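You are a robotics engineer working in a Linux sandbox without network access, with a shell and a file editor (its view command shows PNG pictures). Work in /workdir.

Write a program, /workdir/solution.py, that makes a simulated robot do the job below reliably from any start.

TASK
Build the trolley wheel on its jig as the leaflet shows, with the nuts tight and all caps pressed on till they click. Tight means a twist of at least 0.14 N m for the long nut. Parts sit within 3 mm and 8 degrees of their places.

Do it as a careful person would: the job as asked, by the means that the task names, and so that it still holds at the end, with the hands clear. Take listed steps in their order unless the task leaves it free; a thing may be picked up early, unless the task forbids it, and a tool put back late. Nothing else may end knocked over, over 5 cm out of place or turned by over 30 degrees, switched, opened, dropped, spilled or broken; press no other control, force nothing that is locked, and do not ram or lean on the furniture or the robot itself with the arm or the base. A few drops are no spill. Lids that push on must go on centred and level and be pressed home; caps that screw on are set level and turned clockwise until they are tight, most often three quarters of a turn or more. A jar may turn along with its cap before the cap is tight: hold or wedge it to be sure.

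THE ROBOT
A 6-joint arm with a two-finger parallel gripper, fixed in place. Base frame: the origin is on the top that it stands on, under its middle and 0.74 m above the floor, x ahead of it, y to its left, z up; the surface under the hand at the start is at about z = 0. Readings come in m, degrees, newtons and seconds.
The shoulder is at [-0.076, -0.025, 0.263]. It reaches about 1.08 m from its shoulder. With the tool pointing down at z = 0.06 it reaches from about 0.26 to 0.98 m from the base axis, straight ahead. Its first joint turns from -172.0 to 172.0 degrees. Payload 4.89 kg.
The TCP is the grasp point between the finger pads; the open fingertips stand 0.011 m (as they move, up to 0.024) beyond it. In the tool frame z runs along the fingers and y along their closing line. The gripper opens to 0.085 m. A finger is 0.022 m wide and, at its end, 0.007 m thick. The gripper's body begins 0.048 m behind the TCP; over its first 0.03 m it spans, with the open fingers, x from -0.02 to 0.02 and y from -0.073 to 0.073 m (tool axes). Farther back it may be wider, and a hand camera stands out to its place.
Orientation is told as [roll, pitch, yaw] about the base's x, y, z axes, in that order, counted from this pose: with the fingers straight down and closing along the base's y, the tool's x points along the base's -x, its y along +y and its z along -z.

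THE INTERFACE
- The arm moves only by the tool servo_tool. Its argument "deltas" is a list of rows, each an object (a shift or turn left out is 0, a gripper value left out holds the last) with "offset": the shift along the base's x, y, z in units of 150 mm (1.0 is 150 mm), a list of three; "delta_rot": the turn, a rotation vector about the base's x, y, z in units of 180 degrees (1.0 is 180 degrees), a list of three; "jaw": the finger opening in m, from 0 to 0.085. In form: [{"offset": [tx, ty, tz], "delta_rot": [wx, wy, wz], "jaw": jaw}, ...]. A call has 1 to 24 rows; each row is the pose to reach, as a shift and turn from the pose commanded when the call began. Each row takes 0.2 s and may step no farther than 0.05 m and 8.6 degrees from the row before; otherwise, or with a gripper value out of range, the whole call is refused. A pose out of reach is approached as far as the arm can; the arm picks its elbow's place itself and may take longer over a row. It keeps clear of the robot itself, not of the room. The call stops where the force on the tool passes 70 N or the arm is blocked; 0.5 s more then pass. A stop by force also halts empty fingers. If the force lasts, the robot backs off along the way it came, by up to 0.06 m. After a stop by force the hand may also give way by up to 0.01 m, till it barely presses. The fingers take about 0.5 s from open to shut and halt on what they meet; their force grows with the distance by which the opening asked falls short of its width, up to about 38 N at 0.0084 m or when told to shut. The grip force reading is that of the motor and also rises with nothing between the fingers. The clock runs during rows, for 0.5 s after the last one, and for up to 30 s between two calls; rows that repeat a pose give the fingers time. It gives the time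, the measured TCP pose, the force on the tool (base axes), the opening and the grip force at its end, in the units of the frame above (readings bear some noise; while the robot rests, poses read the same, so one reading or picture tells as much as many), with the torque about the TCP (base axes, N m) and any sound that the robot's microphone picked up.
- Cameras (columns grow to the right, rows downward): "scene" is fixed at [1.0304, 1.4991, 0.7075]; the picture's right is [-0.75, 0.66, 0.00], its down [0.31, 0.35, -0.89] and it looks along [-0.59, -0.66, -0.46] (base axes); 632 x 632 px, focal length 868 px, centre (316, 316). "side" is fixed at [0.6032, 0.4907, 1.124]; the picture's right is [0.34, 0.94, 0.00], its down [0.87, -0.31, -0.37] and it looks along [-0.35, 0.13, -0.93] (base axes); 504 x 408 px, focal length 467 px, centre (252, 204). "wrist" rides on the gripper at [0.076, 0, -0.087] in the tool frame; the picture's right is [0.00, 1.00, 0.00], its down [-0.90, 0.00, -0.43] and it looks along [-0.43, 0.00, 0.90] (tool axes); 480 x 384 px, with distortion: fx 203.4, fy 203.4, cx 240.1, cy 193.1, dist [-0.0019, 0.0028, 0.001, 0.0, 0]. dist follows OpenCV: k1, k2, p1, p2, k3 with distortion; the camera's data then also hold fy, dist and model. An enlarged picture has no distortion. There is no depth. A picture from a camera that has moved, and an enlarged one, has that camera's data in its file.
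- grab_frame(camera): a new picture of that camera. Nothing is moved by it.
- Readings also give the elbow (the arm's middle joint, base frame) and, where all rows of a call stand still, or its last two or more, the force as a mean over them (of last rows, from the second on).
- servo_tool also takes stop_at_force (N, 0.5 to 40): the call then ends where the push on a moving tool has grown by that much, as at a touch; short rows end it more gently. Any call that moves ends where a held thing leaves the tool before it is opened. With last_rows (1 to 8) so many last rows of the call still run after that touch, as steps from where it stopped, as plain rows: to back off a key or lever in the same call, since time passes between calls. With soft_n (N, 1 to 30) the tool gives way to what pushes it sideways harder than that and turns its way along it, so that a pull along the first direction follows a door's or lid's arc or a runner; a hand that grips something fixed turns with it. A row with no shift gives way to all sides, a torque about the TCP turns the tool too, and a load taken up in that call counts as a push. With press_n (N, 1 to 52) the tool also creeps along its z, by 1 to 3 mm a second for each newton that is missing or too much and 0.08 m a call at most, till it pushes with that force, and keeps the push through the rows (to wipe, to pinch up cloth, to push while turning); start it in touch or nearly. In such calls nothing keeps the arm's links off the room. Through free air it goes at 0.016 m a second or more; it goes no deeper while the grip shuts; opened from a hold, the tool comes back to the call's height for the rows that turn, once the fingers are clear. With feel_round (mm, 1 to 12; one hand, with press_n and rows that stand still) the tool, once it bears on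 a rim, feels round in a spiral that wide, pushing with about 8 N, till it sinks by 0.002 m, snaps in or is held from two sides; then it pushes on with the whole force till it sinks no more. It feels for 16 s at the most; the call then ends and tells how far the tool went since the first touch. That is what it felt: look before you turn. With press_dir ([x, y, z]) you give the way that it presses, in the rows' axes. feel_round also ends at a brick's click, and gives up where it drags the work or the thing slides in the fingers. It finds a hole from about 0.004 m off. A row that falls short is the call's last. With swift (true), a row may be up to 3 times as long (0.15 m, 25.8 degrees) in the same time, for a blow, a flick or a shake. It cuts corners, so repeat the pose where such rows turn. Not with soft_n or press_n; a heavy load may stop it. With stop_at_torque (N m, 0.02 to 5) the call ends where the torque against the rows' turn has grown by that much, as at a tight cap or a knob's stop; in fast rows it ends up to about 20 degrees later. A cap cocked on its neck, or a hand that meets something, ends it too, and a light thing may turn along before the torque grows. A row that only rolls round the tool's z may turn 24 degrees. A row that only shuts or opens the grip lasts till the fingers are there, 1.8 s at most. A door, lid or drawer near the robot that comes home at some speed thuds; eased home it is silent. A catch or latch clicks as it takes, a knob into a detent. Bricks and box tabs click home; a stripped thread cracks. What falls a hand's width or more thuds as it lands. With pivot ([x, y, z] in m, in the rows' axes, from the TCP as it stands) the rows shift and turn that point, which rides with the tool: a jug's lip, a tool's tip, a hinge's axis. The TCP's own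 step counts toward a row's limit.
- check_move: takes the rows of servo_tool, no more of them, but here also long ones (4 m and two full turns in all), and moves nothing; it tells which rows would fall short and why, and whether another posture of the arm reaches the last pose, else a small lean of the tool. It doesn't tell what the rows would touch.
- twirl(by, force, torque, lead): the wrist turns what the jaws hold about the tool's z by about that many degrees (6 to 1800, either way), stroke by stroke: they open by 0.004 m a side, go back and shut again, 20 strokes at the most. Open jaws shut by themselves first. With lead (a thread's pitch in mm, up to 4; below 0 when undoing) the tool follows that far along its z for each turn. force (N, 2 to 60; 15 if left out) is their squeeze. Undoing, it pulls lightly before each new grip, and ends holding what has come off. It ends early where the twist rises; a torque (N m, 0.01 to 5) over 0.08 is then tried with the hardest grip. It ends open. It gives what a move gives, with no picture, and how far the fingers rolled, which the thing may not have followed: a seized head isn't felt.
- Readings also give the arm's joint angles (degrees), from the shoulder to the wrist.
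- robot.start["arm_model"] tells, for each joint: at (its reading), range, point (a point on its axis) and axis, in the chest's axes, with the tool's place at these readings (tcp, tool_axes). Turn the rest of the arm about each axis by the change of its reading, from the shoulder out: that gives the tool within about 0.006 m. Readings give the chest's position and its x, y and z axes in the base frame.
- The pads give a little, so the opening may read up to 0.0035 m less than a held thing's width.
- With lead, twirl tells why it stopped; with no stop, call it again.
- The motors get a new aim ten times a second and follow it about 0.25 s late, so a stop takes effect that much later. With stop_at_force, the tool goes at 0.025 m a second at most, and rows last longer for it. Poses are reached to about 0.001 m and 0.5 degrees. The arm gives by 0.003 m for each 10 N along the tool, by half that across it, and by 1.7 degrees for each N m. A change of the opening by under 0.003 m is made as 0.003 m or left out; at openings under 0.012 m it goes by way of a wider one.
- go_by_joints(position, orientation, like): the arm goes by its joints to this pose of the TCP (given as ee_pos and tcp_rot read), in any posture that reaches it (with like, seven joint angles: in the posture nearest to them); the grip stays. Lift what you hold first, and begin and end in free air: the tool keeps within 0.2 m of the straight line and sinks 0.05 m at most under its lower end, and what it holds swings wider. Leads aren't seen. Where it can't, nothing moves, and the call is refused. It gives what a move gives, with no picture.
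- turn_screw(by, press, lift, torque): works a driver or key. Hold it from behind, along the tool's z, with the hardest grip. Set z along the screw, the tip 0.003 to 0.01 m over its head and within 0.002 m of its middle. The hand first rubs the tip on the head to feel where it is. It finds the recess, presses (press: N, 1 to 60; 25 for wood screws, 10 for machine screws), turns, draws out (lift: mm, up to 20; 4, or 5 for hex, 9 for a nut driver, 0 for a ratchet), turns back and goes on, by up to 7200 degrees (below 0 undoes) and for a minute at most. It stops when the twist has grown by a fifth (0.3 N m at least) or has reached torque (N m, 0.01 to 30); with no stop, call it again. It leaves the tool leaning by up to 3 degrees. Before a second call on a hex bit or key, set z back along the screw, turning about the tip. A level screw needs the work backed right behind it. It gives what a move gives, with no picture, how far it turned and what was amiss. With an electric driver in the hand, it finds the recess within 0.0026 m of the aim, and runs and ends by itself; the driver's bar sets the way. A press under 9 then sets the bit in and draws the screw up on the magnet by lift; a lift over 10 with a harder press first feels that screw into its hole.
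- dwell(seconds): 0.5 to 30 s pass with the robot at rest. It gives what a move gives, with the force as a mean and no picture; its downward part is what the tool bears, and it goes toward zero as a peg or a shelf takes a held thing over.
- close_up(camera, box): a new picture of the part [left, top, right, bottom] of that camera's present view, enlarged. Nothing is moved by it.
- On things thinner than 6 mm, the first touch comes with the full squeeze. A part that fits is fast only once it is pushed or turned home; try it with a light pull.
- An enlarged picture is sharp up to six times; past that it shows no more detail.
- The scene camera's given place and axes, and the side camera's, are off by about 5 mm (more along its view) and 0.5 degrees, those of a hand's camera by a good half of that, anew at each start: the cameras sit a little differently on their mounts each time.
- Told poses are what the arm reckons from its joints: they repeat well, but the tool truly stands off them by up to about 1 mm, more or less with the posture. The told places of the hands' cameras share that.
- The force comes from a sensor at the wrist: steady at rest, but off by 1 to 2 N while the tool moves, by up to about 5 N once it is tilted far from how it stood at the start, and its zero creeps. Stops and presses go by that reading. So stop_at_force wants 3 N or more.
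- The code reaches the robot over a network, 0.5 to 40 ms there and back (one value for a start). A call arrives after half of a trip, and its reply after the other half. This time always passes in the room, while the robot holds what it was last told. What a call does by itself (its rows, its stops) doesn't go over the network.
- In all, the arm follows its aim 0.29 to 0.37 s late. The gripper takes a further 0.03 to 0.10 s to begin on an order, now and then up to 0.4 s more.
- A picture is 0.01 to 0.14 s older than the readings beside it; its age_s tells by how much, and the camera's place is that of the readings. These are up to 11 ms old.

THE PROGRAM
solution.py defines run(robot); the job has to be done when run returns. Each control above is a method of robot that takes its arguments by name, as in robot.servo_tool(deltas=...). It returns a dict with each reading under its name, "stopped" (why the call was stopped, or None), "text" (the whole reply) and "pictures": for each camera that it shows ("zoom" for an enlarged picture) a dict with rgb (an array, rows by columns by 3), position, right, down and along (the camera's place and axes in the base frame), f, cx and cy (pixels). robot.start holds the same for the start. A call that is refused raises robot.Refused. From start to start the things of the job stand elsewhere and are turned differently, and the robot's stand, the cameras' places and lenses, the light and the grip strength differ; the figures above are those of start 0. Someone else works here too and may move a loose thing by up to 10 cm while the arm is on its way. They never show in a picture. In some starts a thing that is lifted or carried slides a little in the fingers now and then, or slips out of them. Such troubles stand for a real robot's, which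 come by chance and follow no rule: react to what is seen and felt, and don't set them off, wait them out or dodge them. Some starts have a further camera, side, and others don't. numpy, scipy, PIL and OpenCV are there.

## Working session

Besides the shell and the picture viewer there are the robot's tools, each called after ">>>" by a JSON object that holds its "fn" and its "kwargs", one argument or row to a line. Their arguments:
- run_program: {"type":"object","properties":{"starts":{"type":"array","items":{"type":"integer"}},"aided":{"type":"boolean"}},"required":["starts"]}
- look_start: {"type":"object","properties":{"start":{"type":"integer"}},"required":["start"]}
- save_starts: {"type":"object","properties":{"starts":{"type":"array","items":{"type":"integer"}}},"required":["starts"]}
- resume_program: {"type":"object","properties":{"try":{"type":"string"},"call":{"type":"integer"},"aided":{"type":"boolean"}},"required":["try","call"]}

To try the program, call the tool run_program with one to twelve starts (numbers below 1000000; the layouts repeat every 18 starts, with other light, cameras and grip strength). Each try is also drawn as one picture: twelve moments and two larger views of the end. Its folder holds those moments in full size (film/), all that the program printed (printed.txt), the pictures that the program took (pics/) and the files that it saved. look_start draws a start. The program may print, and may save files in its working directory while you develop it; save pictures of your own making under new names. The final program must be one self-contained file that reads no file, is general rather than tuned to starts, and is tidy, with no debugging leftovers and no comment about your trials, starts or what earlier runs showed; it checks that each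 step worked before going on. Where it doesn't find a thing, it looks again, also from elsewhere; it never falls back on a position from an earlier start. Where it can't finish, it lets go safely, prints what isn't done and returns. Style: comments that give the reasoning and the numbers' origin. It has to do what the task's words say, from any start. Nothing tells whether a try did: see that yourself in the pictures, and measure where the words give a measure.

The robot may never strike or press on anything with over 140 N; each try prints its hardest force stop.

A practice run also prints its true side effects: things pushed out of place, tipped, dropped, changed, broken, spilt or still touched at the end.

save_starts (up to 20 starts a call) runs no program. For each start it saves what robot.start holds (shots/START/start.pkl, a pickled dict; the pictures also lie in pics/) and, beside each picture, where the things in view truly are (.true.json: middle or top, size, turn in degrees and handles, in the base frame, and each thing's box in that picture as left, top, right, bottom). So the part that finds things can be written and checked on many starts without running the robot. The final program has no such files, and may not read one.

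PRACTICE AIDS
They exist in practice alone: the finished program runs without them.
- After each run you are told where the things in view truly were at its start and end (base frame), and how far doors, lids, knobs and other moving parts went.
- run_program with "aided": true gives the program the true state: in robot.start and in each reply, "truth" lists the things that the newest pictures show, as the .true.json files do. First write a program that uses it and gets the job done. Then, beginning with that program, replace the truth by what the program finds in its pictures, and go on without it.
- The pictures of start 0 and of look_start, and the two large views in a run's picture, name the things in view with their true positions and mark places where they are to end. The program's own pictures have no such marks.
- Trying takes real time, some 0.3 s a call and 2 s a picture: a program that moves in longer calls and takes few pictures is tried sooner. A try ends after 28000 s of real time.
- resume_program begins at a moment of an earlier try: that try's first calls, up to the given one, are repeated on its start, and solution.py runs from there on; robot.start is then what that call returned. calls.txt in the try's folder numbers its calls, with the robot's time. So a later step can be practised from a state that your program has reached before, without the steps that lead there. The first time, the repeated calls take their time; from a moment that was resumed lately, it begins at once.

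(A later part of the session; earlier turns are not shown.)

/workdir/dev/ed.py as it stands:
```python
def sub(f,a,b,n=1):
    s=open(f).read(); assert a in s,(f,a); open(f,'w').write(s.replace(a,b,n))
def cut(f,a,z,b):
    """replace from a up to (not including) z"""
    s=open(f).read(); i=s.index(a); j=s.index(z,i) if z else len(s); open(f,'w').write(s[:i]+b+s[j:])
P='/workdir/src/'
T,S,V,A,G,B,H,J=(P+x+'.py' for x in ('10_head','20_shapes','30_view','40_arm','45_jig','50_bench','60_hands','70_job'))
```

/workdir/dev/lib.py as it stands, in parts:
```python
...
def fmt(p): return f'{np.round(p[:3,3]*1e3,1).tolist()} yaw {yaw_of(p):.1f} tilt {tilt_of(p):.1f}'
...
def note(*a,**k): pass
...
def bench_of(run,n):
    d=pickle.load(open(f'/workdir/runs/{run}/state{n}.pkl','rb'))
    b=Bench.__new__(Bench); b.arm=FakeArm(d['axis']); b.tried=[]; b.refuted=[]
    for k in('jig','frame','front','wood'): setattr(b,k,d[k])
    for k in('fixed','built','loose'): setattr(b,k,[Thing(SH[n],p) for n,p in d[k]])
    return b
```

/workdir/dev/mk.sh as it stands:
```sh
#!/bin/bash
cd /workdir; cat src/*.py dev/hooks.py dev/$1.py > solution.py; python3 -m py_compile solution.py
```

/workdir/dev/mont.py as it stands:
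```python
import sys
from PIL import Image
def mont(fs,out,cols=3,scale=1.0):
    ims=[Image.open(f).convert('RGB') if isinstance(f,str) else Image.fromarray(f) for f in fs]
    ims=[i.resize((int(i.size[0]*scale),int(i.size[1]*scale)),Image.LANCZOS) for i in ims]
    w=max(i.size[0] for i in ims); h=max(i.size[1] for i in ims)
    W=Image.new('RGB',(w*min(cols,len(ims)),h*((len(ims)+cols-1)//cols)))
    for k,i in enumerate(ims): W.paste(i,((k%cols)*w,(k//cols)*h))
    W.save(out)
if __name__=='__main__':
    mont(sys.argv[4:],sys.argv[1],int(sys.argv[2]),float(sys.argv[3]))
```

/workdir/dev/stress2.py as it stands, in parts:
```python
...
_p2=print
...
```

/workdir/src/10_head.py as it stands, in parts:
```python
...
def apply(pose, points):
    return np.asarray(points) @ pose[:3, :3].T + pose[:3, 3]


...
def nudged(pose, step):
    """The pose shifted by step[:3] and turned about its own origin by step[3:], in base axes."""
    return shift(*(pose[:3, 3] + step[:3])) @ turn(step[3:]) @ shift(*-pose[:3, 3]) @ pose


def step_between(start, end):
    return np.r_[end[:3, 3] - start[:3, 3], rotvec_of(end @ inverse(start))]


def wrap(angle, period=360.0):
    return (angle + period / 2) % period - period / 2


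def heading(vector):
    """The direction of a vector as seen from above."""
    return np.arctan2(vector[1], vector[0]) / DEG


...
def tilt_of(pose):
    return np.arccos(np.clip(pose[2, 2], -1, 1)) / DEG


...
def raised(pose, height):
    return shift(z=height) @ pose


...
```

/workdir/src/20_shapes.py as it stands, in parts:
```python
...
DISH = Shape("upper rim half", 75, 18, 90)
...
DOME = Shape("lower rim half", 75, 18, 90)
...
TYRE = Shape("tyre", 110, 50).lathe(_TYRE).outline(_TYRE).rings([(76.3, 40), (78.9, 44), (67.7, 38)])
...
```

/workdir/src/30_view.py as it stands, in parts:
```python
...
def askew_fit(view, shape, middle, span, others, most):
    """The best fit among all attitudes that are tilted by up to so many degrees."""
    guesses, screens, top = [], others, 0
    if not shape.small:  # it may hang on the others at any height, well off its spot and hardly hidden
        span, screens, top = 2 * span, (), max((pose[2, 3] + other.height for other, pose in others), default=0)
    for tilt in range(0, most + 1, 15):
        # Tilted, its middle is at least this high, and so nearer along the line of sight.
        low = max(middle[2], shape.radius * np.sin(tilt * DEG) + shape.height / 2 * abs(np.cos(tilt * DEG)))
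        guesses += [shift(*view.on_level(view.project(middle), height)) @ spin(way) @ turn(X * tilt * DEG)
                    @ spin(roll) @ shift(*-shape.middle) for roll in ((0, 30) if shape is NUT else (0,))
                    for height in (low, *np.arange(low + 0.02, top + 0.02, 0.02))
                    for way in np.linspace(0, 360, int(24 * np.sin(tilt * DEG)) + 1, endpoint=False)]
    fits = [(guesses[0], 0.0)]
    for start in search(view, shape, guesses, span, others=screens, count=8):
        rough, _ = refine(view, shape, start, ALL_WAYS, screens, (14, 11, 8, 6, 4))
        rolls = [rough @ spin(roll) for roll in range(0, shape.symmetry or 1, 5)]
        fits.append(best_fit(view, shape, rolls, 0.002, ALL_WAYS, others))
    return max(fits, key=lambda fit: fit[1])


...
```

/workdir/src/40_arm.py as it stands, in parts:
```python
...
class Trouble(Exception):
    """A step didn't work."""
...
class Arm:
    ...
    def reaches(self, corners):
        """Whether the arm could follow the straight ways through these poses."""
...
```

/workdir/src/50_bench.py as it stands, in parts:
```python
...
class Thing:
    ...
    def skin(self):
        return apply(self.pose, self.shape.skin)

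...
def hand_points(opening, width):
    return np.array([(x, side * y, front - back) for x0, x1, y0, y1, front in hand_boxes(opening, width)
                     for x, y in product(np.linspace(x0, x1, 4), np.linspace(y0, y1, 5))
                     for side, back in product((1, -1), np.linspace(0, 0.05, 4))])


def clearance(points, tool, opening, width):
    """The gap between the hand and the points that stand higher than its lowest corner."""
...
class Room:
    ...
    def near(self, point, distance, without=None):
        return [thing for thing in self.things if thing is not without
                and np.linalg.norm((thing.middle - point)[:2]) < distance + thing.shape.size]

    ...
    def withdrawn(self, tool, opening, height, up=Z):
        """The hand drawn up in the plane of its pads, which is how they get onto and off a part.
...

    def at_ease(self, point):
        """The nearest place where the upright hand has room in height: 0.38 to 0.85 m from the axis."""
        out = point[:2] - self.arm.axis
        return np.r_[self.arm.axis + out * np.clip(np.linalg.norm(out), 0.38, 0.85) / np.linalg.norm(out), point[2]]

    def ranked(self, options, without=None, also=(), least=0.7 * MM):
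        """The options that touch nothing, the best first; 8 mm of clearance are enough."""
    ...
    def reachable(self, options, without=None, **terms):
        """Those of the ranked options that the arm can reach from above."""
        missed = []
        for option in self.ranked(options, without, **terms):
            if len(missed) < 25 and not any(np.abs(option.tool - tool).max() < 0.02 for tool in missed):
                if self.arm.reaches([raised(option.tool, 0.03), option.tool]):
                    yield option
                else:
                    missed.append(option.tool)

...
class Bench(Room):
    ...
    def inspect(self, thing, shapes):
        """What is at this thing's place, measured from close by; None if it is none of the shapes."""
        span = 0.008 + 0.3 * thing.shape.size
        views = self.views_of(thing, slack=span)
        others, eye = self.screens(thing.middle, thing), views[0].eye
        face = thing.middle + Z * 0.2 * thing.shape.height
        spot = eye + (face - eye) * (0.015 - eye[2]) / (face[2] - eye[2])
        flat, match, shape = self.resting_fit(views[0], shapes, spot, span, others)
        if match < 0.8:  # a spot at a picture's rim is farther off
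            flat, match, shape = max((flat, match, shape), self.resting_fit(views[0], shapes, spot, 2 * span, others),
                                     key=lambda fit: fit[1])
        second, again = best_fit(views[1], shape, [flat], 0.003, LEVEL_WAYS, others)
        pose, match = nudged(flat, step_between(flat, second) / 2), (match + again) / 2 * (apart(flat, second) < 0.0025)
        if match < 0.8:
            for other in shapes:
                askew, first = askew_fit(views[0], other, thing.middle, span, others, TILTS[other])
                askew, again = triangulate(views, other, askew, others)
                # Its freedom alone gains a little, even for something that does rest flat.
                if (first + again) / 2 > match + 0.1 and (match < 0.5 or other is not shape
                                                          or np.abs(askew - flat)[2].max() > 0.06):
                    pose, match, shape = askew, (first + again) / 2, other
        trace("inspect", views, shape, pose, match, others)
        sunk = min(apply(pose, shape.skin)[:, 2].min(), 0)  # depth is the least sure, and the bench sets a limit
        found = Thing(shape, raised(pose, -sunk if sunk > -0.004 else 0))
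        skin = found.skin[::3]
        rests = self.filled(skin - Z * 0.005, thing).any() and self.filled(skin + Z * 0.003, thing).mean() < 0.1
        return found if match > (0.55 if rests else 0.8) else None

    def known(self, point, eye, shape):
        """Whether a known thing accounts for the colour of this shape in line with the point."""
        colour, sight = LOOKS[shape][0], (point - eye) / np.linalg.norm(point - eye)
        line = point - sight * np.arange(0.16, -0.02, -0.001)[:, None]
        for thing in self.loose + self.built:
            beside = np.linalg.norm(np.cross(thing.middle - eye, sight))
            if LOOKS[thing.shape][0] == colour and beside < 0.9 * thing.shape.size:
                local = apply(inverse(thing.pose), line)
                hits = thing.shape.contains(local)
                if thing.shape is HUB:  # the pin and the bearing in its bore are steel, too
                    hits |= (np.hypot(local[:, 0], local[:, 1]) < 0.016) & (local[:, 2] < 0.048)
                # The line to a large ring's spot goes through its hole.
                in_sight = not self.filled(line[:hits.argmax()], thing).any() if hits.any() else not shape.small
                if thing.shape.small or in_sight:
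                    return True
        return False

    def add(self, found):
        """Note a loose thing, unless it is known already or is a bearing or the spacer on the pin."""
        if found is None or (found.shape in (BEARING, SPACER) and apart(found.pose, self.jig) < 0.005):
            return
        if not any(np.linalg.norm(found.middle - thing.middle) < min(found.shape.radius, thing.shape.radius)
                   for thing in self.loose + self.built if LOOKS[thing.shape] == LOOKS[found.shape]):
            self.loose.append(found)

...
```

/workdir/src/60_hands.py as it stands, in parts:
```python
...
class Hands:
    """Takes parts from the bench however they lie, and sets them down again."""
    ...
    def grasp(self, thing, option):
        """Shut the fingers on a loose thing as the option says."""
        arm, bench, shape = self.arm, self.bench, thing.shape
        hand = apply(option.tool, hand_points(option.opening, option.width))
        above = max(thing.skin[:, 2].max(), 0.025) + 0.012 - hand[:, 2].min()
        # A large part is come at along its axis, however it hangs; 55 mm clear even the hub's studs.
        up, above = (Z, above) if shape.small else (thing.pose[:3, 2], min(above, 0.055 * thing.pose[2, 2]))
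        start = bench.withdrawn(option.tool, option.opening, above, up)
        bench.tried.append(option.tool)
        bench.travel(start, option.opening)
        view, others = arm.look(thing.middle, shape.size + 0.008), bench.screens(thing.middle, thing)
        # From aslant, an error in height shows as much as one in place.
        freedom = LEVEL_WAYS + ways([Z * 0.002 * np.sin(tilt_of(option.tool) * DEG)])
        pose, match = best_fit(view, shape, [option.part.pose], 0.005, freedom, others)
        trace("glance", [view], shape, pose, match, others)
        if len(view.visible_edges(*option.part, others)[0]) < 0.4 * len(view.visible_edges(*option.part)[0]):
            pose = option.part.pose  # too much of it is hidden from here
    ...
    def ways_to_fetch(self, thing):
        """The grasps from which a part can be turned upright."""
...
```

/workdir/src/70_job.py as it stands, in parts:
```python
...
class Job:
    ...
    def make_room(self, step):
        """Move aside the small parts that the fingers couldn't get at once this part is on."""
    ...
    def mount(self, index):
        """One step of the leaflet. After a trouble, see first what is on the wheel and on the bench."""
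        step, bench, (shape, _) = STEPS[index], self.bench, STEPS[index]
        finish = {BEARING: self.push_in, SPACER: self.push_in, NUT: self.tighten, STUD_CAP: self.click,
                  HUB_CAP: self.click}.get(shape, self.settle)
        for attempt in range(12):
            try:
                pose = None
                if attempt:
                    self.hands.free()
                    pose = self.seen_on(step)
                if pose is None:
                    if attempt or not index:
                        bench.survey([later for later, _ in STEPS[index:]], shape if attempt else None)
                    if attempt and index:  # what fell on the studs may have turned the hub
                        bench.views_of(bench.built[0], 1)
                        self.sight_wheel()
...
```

View /workdir/tmp/a.png

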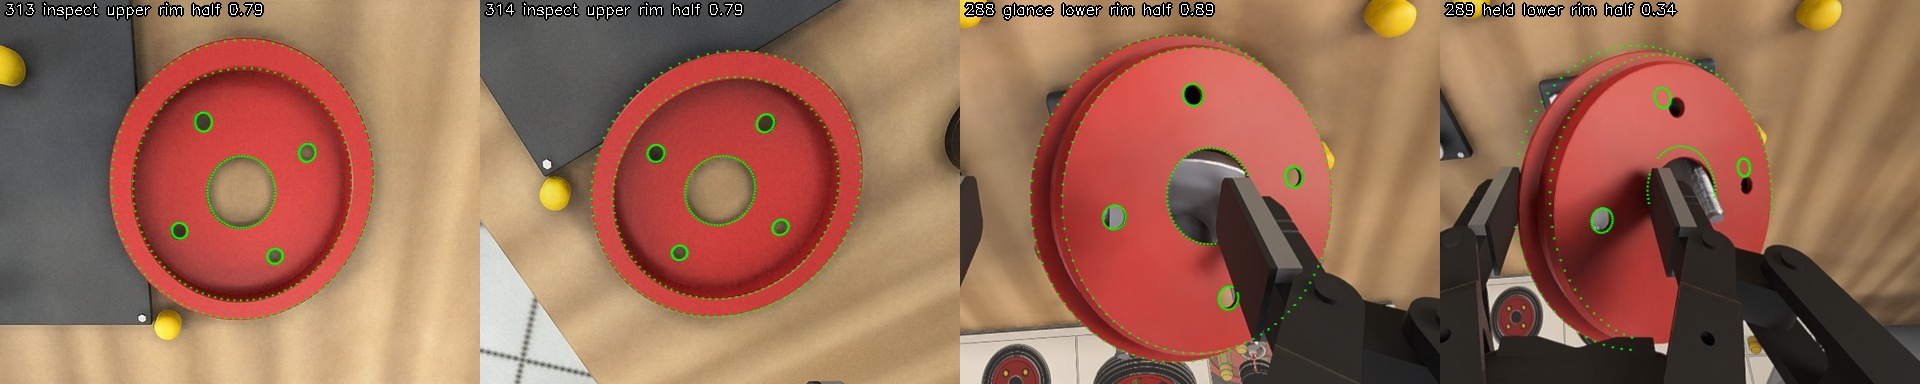

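```bash
cd /workdir/dev; python3 - <<'E'
from ed import *
sub(J,'''                    if not shape.small:
                        self.make_room(step)
''','''                    if not roomy:
                        self.make_room(step)
                        roomy = True
''')
sub(J,'''        for attempt in range(12):
            try:
                pose = None
''','''        roomy = shape.small
        for attempt in range(12):
            try:
                pose = None
''')
sub(B,'''        for thing in self.loose + self.built:
            beside''','''        # A large part may lie right over a small one or over the wheel.
        for thing in self.loose + self.built if shape.small else [big for big in self.loose if not big.shape.small]:
            beside''')
sub(B,"< min(found.shape.radius, thing.shape.radius)","< min(found.shape.radius, thing.shape.radius, 0.025)")
sub(B,'''        if match < 0.8:
            for other in shapes:''','''        good, slight = (0.8, 0.06) if shape.small else (0.88, 0.02)  # a large part shows a tilt more clearly
        if match < good:
            for other in shapes:''')
sub(B,"[2].max() > 0.06):","[2].max() > slight):")
sub(B,'''    def at_ease(self, point):''','''    def standoff(self, option):
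        """Where the last, straight stretch to a grasp begins: with the hand clear above the part."""
        part, hand = option.part, apply(option.tool, hand_points(option.opening, option.width))
        above = max(part.skin[:, 2].max(), 0.025) + 0.012 - hand[:, 2].min()
        if part.shape.small:
            return self.withdrawn(option.tool, option.opening, above)
        # A large part is come at along its axis; where that leans far, there is less room behind the hand.
        return self.withdrawn(option.tool, option.opening, min(above, 0.055 * part.pose[2, 2] ** 2), part.pose[:3, 2])

    def at_ease(self, point):''')
sub(B,'''                if self.arm.reaches([raised(option.tool, 0.03), option.tool]):''','''                way = [option.tool, raised(option.tool, 0.03)]
                if self.arm.reaches([self.standoff(option), *way] if option.part else way[::-1]):''')
cut(H,'''        above = max(thing.skin[:, 2].max(), 0.025)''','''        bench.tried.append''','''        start = bench.standoff(option)
''')
E
python3 t.py; sed -n '/def grasp(self/,/bench.travel/p' ../src/60_hands.py;  grep -h "check" ../runs/055_start66/moves.txt | tail -4 | cut -c1-330; cd ..; for s in 66 1000 1001 1003 1004 1005 1006 1007; do echo $s $(grep -E "=== step" runs/055_start$s/trace.txt | tail -1) $(grep -n "dwell" runs/055_start$s/moves.txt | awk '{print $3}' | tr '\n' ' '); done; grep "left the" runs/055_start1006/moves.txt | cut -c1-30
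```

```text
bearing 0.0
hub 0.0
bearing 0.0
spacer 0.0
bearing 0.0
lower rim half 0.0
lower rim half 0.0
washer 0.0
dragged
[293.4, 301.3, 7.1] yaw -15.0 tilt 90.0
dragged
[227.1, 851.2, 7.1] yaw 30.2 tilt 90.0
    def grasp(self, thing, option):
        """Shut the fingers on a loose thing as the option says."""
        arm, bench, shape = self.arm, self.bench, thing.shape
        hand = apply(option.tool, hand_points(option.opening, option.width))
        start = bench.standoff(option)
        bench.tried.append(option.tool)
        bench.travel(start, option.opening)
[1029] check would fall short: row 3, 4, 5, 6 (row 3: the arm would meet the robot's body; short by 0.035 m and 23.0 degrees; no clear posture reaches the last pose from here; it does with the tool turned by [-10.0, 10.0, 5.0] degrees about the base axes)
[1029] check would fall short: row 2, 3, 4, 5, 6 (row 2: the arm would meet the robot's body; short by 0.019 m and 5.0 degrees; no clear posture reaches the last pose from here; it does with the tool turned by [-11.0, 7.0, 8.0] degrees about the base axes)
[1029] check would fall short: row 3, 4, 5, 6 (row 3: the arm would meet the robot's body; short by 0.045 m and 52.0 degrees; no clear posture reaches the last pose from here; it does with the tool turned by [0.0, -11.0, -11.0] degrees about the base axes)
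[1029] check would fall short: row 2, 3, 4, 5, 6 (row 2: the arm would meet the robot's body; short by 0.018 m and 7.0 degrees; no clear posture reaches the last pose from here; it does with the tool turned by [-1.0, 8.0, 13.0] degrees about the base axes)
66 === step 3 upper rim half clock 919 call 679 #315 #557 #718 #845
1000 === step 3 upper rim half clock 2473 call 1589 #122 #1029 #1630
1001 === step 2 tyre clock 416 call 280 #163 #457
1003 === step 3 upper rim half clock 746 call 497 #118 #339 #566
1004 === step 2 tyre clock 454 call 309 #195 #461
1005 === step 3 upper rim half clock 745 call 530 #144 #404 #574
1006 === step 3 upper rim half clock 991 call 701 #192 #317 #589
1007 === step 1 lower rim half clock 173 call 130 #150
[288] 1090.2 #769 servo n=21 [
```

```bash
cd /workdir/dev; python3 - <<'E'
from lib import *
for s,sh in ((66,DISH),(1001,TYRE),(1004,TYRE),(1005,DISH),(1007,DOME)):
    b=bench_of(f'055_start{s}','_end'); h=Hands(b); t=[x for x in b.loose if x.shape is sh][0]; down=heading(t.pose[:3,2])
    print(s,fmt(t.pose))
    pts=np.vstack([x.skin for x in b.near(t.middle,0.3,t)])
    for k,o in zip(range(3),b.ranked(h.ways_to_fetch(t),t)):
        st=b.standoff(o); way=[nudged(o.tool,step_between(o.tool,st)*f) for f in np.linspace(0,1,8)]+[raised(st,z) for z in (0.02,0.04,0.06)]
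        print('  ',round(wrap(heading(o.tool[:3,3]-t.middle)-down)),'cost %.1f w %.1f sp %.0f tilt %.0f'%(o.cost,o.width*1e3,(o.opening-o.width)*1e3,180-tilt_of(o.tool)),'others %.1f self %.1f'%tuple(min(clearance(p,w,o.opening,o.opening) for w in way)*1e3 for p in (pts,t.skin)),np.round((st-o.tool)[:3,3]*1e3))
E
cd ..; cat >> dev/stress2.py <<'E'
_ROW=[0]
def print(*a):
    if 'TESTDROP' in str(a[0]): note('####',*a); _ROW[0]=0
    else:
        _p2(str(a[0])[:70].replace('Trying again: ','')); _ROW[0]+=1
        if _ROW[0]==4: _ROW[0]=9; raise Trouble('abort')
E
dev/mk.sh stress2
```

```text
66 [80.4, 380.1, 54.4] yaw 56.7 tilt 57.5
   -58 cost 6.3 w 60.5 sp 8 tilt 25 others 5.6 self 2.4 [-3. -7. 16.]
   -67 cost 5.4 w 60.5 sp 8 tilt 23 others 4.9 self 2.5 [-1. -7. 16.]
   -58 cost 6.3 w 60.5 sp 8 tilt 25 others 5.6 self 2.4 [-3. -7. 16.]
1001 [272.9, 496.4, 55.3] yaw 60.0 tilt 36.4
   91 cost 1.1 w 42.5 sp 24 tilt 7 others 47.5 self 7.4 [ 22. -14.  36.]
   91 cost 1.1 w 42.5 sp 24 tilt 7 others 47.5 self 7.4 [ 22. -14.  36.]
   -99 cost 1.6 w 42.5 sp 24 tilt 9 others 10.4 self 7.4 [ 22. -14.  36.]
1004 [267.9, 438.2, 52.5] yaw 51.4 tilt 23.4
   -15 cost 3.9 w 42.5 sp 24 tilt 23 others 54.1 self 10.2 [ 16. -12.  46.]
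   0 cost 3.9 w 42.5 sp 24 tilt 23 others 56.3 self 9.3 [ 16. -12.  46.]
   -30 cost 3.9 w 42.5 sp 24 tilt 23 others 46.3 self 10.2 [ 16. -12.  46.]
1005 [64.5, 586.3, 54.4] yaw -54.6 tilt 56.4
   -53 cost 4.3 w 60.5 sp 8 tilt 26 others 5.9 self 2.5 [-15.   8.  17.]
   -53 cost 4.3 w 60.5 sp 8 tilt 26 others 5.9 self 2.5 [-15.   8.  17.]
   -41 cost 5.4 w 60.5 sp 8 tilt 32 others 6.8 self 2.4 [-13.   9.  17.]
1007 [258.3, 452.7, 54.2] yaw -217.8 tilt 47.1
   -80 cost 2.9 w 49.8 sp 10 tilt 17 others 16.7 self 2.8 [ 25. -11.  25.]
   73 cost 2.9 w 49.8 sp 10 tilt 17 others 15.9 self 2.4 [ 25. -11.  25.]
   -71 cost 3.0 w 49.8 sp 10 tilt 18 others 15.5 self 2.9 [ 25. -11.  25.]
```

>>> {"fn": "run_program", "kwargs": {
  "starts": [66,1001,1003,1005,1007,1009]
}}

```text
start 66: the program ran to its end; ended at 1408 s after 1027 calls; force stops 0; side effects: none; picture: runs/056_start66/film.png
truly, at the start (base frame, m): 
truly, at the end (base frame, m): studded hub middle [0.1, 0.5, 0.077], turned 90.0 degrees; sealed bearing middle [-0.012, 0.383, 0.004], turned 19.0 degrees; sealed bearing middle [0.304, 0.281, 0.004], turned 108.0 degrees; spacer tube middle [0.234, 0.412, 0.009], turned 118.0 degrees; rim half middle [0.101, 0.5, 0.058], turned -179.0 degrees; rim half middle [0.1, 0.5, 0.076], turned -180.0 degrees; solid tyre middle [0.101, 0.5, 0.067], turned 58.0 degrees; flat washer middle [0.267, 0.653, 0.019], turned 90.0 degrees; flat washer middle [0.219, 0.653, 0.019], turned 90.0 degrees; flat washer middle [0.041, 0.721, 0.002], turned 105.0 degrees; flat washer middle [0.071, 0.85, 0.002], turned 105.0 degrees; long nut middle [0.061, 0.781, 0.009], turned -107.0 degrees; stud cap middle [0.281, 0.443, 0.009], turned -92.0 degrees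; long nut middle [-0.048, 0.821, 0.009], turned -111.0 degrees; stud cap middle [-0.009, 0.759, 0.009], turned -51.0 degrees; long nut middle [-0.079, 0.579, 0.009], turned -101.0 degrees
[67 t282] the lower rim half has moved.
[367 t1199] the upper rim half slipped out of the fingers.
[441 t1408] finished

start 1001: the program ran to its end; ended at 1794 s after 1101 calls; force stops 0; side effects: none; picture: runs/056_start1001/film.png
truly, at the start (base frame, m): 
truly, at the end (base frame, m): studded hub middle [0.2, 0.5, 0.077], turned 86.0 degrees; sealed bearing middle [0.313, 0.375, 0.004], turned -80.0 degrees; sealed bearing middle [0.329, 0.539, 0.004], turned -1.0 degrees; spacer tube middle [0.069, 0.69, 0.009], turned -22.0 degrees; rim half middle [0.201, 0.5, 0.058], turned -5.0 degrees; rim half middle [0.2, 0.5, 0.076], turned -5.0 degrees; solid tyre middle [0.201, 0.5, 0.067], turned 51.0 degrees; flat washer middle [0.367, 0.653, 0.019], turned 90.0 degrees; flat washer middle [0.319, 0.653, 0.019], turned 90.0 degrees; flat washer middle [0.271, 0.653, 0.019], turned 90.0 degrees; flat washer middle [0.223, 0.653, 0.019], turned 90.0 degrees; long nut middle [0.05, 0.64, 0.009], turned 136.0 degrees; stud cap middle [0.069, 0.77, 0.009], turned -40.0 degrees; long nut middle [0.119, 0.69, 0.009], turned -50.0 degrees; stud cap middle [0.062, 0.473, 0.009], turned 91.0 degrees; long nut middle [0.328, 0.705, 0.017], turned -121.0 degrees
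[34 t128] the long nut slipped out of the fingers.
[106 t428] the lower rim half can't be made out in the fingers.
[243 t1089] the upper rim half slipped out of the fingers.
[390 t1794] finished

start 1003: the program ran to its end; ended at 1388 s after 906 calls; force stops 0; side effects: none; picture: runs/056_start1003/film.png
truly, at the start (base frame, m): 
truly, at the end (base frame, m): studded hub middle [0.2, 0.5, 0.077], turned 177.0 degrees; sealed bearing middle [0.347, 0.33, 0.004], turned 62.0 degrees; sealed bearing middle [0.08, 0.85, 0.004], turned 14.0 degrees; spacer tube middle [0.06, 0.69, 0.009], turned 74.0 degrees; rim half middle [0.2, 0.5, 0.058], turned 87.0 degrees; rim half middle [0.2, 0.501, 0.076], turned -3.0 degrees; solid tyre middle [0.2, 0.501, 0.067], turned 83.0 degrees; flat washer middle [0.367, 0.653, 0.019], turned 90.0 degrees; flat washer middle [0.319, 0.653, 0.019], turned 90.0 degrees; flat washer middle [0.271, 0.653, 0.019], turned 90.0 degrees; flat washer middle [0.13, 0.721, 0.002], turned 105.0 degrees; long nut middle [0.396, 0.606, 0.009], turned -110.0 degrees; stud cap middle [0.139, 0.801, 0.009], turned -138.0 degrees; long nut middle [0.386, 0.735, 0.017], turned 24.0 degrees; stud cap middle [0.17, 0.85, 0.009], turned -84.0 degrees; long nut middle [0.206, 0.712, 0.017], turned -100.0 degrees
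[136 t391] the stud cap isn't where it was.
[386 t1388] finished

start 1005: the program ran to its end; ended at 1426 s after 991 calls; force stops 0; side effects: none; picture: runs/056_start1005/film.png
truly, at the start (base frame, m): 
truly, at the end (base frame, m): studded hub middle [0.15, 0.501, 0.077], turned 94.0 degrees; sealed bearing middle [0.346, 0.27, 0.004], turned 57.0 degrees; sealed bearing middle [0.039, 0.75, 0.004], turned -62.0 degrees; spacer tube middle [0.276, 0.591, 0.009], turned 27.0 degrees; rim half middle [0.15, 0.501, 0.058], turned 94.0 degrees; rim half middle [0.151, 0.501, 0.076], turned 4.0 degrees; solid tyre middle [0.151, 0.502, 0.067], turned 91.0 degrees; flat washer middle [0.317, 0.653, 0.019], turned 90.0 degrees; flat washer middle [0.269, 0.653, 0.019], turned 90.0 degrees; flat washer middle [0.09, 0.73, 0.002], turned 91.0 degrees; flat washer middle [0.02, 0.69, 0.002], turned 105.0 degrees; long nut middle [0.008, 0.859, 0.009], turned 98.0 degrees; stud cap middle [-0.031, 0.355, 0.008], turned 68.0 degrees; long nut middle [-0.002, 0.79, 0.009], turned 77.0 degrees; stud cap middle [0.32, 0.546, 0.009], turned -149.0 degrees; long nut middle [-0.001, 0.64, 0.009], turned 132.0 degrees
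[30 t91] the long nut has moved.
[262 t990] the upper rim half isn't where it was.
[317 t1127] the upper rim half isn't where it was.
[373 t1261] the upper rim half isn't where it was.
[433 t1426] finished
[433 t1426]  2084, in guarded
    try: f(*a); print('finished')
                ~~

start 1007: the program ran to its end; ended at 1486 s after 1053 calls; force stops 0; side effects: none; picture: runs/056_start1007/film.png
truly, at the start (base frame, m): 
truly, at the end (base frame, m): studded hub middle [0.2, 0.5, 0.077], turned -2.0 degrees; sealed bearing middle [0.086, 0.413, 0.004], turned -39.0 degrees; sealed bearing middle [0.364, 0.452, 0.004], turned 52.0 degrees; spacer tube middle [0.07, 0.82, 0.009], turned 0.0 degrees; rim half middle [0.201, 0.5, 0.058], turned 88.0 degrees; rim half middle [0.2, 0.5, 0.076], turned -92.0 degrees; solid tyre middle [0.201, 0.5, 0.067], turned 97.0 degrees; flat washer middle [0.367, 0.653, 0.019], turned 90.0 degrees; flat washer middle [0.319, 0.653, 0.019], turned 90.0 degrees; flat washer middle [0.271, 0.652, 0.019], turned 91.0 degrees; flat washer middle [0.08, 0.699, 0.002], turned 97.0 degrees; long nut middle [0.369, 0.574, 0.009], turned 164.0 degrees; stud cap middle [0.049, 0.76, 0.009], turned -90.0 degrees; long nut middle [0.434, 0.574, 0.009], turned -15.0 degrees; stud cap middle [0.397, 0.504, 0.009], turned 130.0 degrees; long nut middle [0.131, 0.772, 0.009], turned -56.0 degrees
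[100 t358] the long nut isn't where it was.
[162 t711] the tyre doesn't sit right.
[172 t799] the tyre doesn't sit right.
[186 t900] the upper rim half slipped out of the fingers.
[409 t1486] finished

start 1009: the program ran to its end; ended at 814 s after 608 calls; force stops 0; side effects: none; picture: runs/056_start1009/film.png
truly, at the start (base frame, m): 
truly, at the end (base frame, m): studded hub middle [0.2, 0.5, 0.077], turned -177.0 degrees; sealed bearing middle [0.237, 0.385, 0.004], turned 7.0 degrees; sealed bearing middle [0.071, 0.468, 0.004], turned -116.0 degrees; spacer tube middle [0.19, 0.83, 0.009], turned -178.0 degrees; rim half middle [0.2, 0.5, 0.058], turned 94.0 degrees; rim half middle [0.356, 0.876, 0.009], turned -35.0 degrees; solid tyre middle [0.256, 0.184, 0.025], turned 74.0 degrees; flat washer middle [0.367, 0.653, 0.019], turned 90.0 degrees; flat washer middle [0.319, 0.653, 0.019], turned 90.0 degrees; flat washer middle [0.271, 0.653, 0.019], turned 90.0 degrees; flat washer middle [0.079, 0.701, 0.002], turned 105.0 degrees; long nut middle [0.11, 0.85, 0.009], turned -30.0 degrees; stud cap middle [0.251, 0.62, 0.008], turned -141.0 degrees; long nut middle [0.15, 0.75, 0.009], turned -96.0 degrees; stud cap middle [0.08, 0.78, 0.009], turned 16.0 degrees; long nut middle [0.33, 0.561, 0.009], turned -79.0 degrees
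[64 t249] the lower rim half slipped out of the fingers.
[149 t496] the stud cap has moved.
[202 t709] the fingers met something beside the stud cap.
[240 t810] the fingers met something beside the stud cap.
[240 t810] Stopped: abort. Not mounted: tyre, upper rim half, bearing, spacer, be
[240 t814] finished
```

```bash
cd /workdir && ls runs | tail -20 && wc -l src/*.py && tail -40 runs/056_start1009/trace.txt | cut -c1-200
```

```text
051_start73
051_start74
053_start66
054_start72
055_start1000
055_start1001
055_start1002
055_start1003
055_start1004
055_start1005
055_start1006
055_start1007
055_start1008
055_start66
056_start1001
056_start1003
056_start1005
056_start1007
056_start1009
056_start66
   109 src/10_head.py
   195 src/20_shapes.py
   190 src/30_view.py
   184 src/40_arm.py
   116 src/45_jig.py
   496 src/50_bench.py
   376 src/60_hands.py
   338 src/70_job.py
  2004 total
  [202] on tyre [201.6, 500.4, 28.8] yaw 48.4 tilt 5.4 m=0.23  t=128
   on: colour 0.01 depth 13.2 off 1.6
  [204] scan tyre [75.3, 742.6, 0.0] yaw -0.0 tilt 0.0 m=0.11  t=128
  [205] scan lower rim half [183.4, 499.0, 0.0] yaw 0.0 tilt 0.0 m=0.00  t=128
  [206] scan hub cap [360.4, 429.8, 0.0] yaw -0.2 tilt 0.0 m=0.80  t=129
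  [207] scan bearing [237.2, 384.7, 0.0] yaw 0.0 tilt 0.0 m=0.66  t=129
  [208] scan washer [318.9, 652.5, 17.0] yaw 0.0 tilt 0.0 m=0.99  t=130
  [209] scan washer [271.0, 652.5, 17.0] yaw 0.0 tilt 0.0 m=0.97  t=130
  [210] scan washer [366.8, 652.6, 17.0] yaw -0.0 tilt 0.0 m=0.95  t=130
  [211] scan washer [81.1, 698.5, -0.0] yaw 0.0 tilt 0.0 m=0.56  t=130
  [212] scan washer [-18.2, 746.7, -0.0] yaw -0.0 tilt 0.0 m=0.11  t=130
  [213] scan washer [-21.4, 254.7, -0.0] yaw 0.0 tilt 0.0 m=0.18  t=130
  [214] scan washer [30.8, 724.1, -0.0] yaw -0.0 tilt 0.0 m=0.17  t=130
  [215] scan washer [40.5, 286.6, -0.0] yaw -0.0 tilt 0.0 m=0.13  t=130
  [216] scan washer [70.3, 468.3, -0.0] yaw 0.0 tilt 0.0 m=0.48  t=130
  [217] scan washer [86.7, 337.0, -0.0] yaw 0.0 tilt 0.0 m=0.18  t=130
  [218] scan stud cap [246.0, 625.9, 8.5] yaw 39.2 tilt 90.0 m=0.75  t=132
  [219] scan stud cap [260.5, 724.2, 8.0] yaw -0.0 tilt 0.0 m=0.97  t=134
  [220] scan long nut [318.4, 556.7, 8.5] yaw -251.1 tilt 90.0 m=0.88  t=136
  [221] scan stud cap [127.9, 670.2, 0.0] yaw 0.0 tilt 0.0 m=0.94  t=137
  [222] scan long nut [338.9, 332.4, 8.5] yaw 81.0 tilt 90.0 m=0.94  t=138
  [223] scan stud cap [80.0, 778.7, 0.0] yaw 0.0 tilt 0.0 m=0.92  t=139
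  [224] scan long nut [138.4, 748.0, 8.5] yaw -268.0 tilt 90.0 m=0.98  t=140
  [225] scan tyre [28.0, 1064.4, 0.0] yaw -0.0 tilt 0.0 m=0.10  t=140
  [226] scan upper rim half [356.8, 875.5, 0.0] yaw 10.3 tilt 0.0 m=0.98  t=141
  [227] scan washer [80.4, 700.3, -0.0] yaw 0.0 tilt 0.0 m=0.81  t=141
  [228] scan long nut [106.1, 838.4, 8.5] yaw -202.2 tilt 90.0 m=0.79  t=142
  [229] scan spacer [190.3, 829.6, 0.0] yaw 0.0 tilt 0.0 m=0.94  t=143
  [230] scan tyre [256.6, 183.2, 0.0] yaw -0.2 tilt 0.0 m=0.82  t=144
  [231] scan bearing [237.4, 384.6, 0.0] yaw 0.1 tilt 0.0 m=0.65  t=144
  [232] scan bearing [211.2, 490.4, 66.0] yaw -0.0 tilt 0.0 m=0.15  t=144
  [233] scan bearing [71.3, 468.5, 0.0] yaw 0.1 tilt 0.0 m=0.87  t=145
  [234] inspect bearing [237.0, 385.0, -0.0] yaw 0.2 tilt 0.0 m=0.96  t=146
  [236] wheel hub [200.1, 500.3, 45.5] yaw 48.3 tilt 0.0 m=0.97  t=147
  [237] inspect stud cap [245.1, 626.6, 8.5] yaw 40.6 tilt 90.0 m=0.68  t=151
  [239] glance stud cap [245.2, 627.0, 8.5] yaw 40.1 tilt 90.0 m=0.69  t=154
   down [0.  0.4 2.5] cost 11.0
#### the fingers met something beside the stud cap.
#### Stopped: abort. Not mounted: tyre, upper rim half, bearing, spacer, be
#### finished
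```

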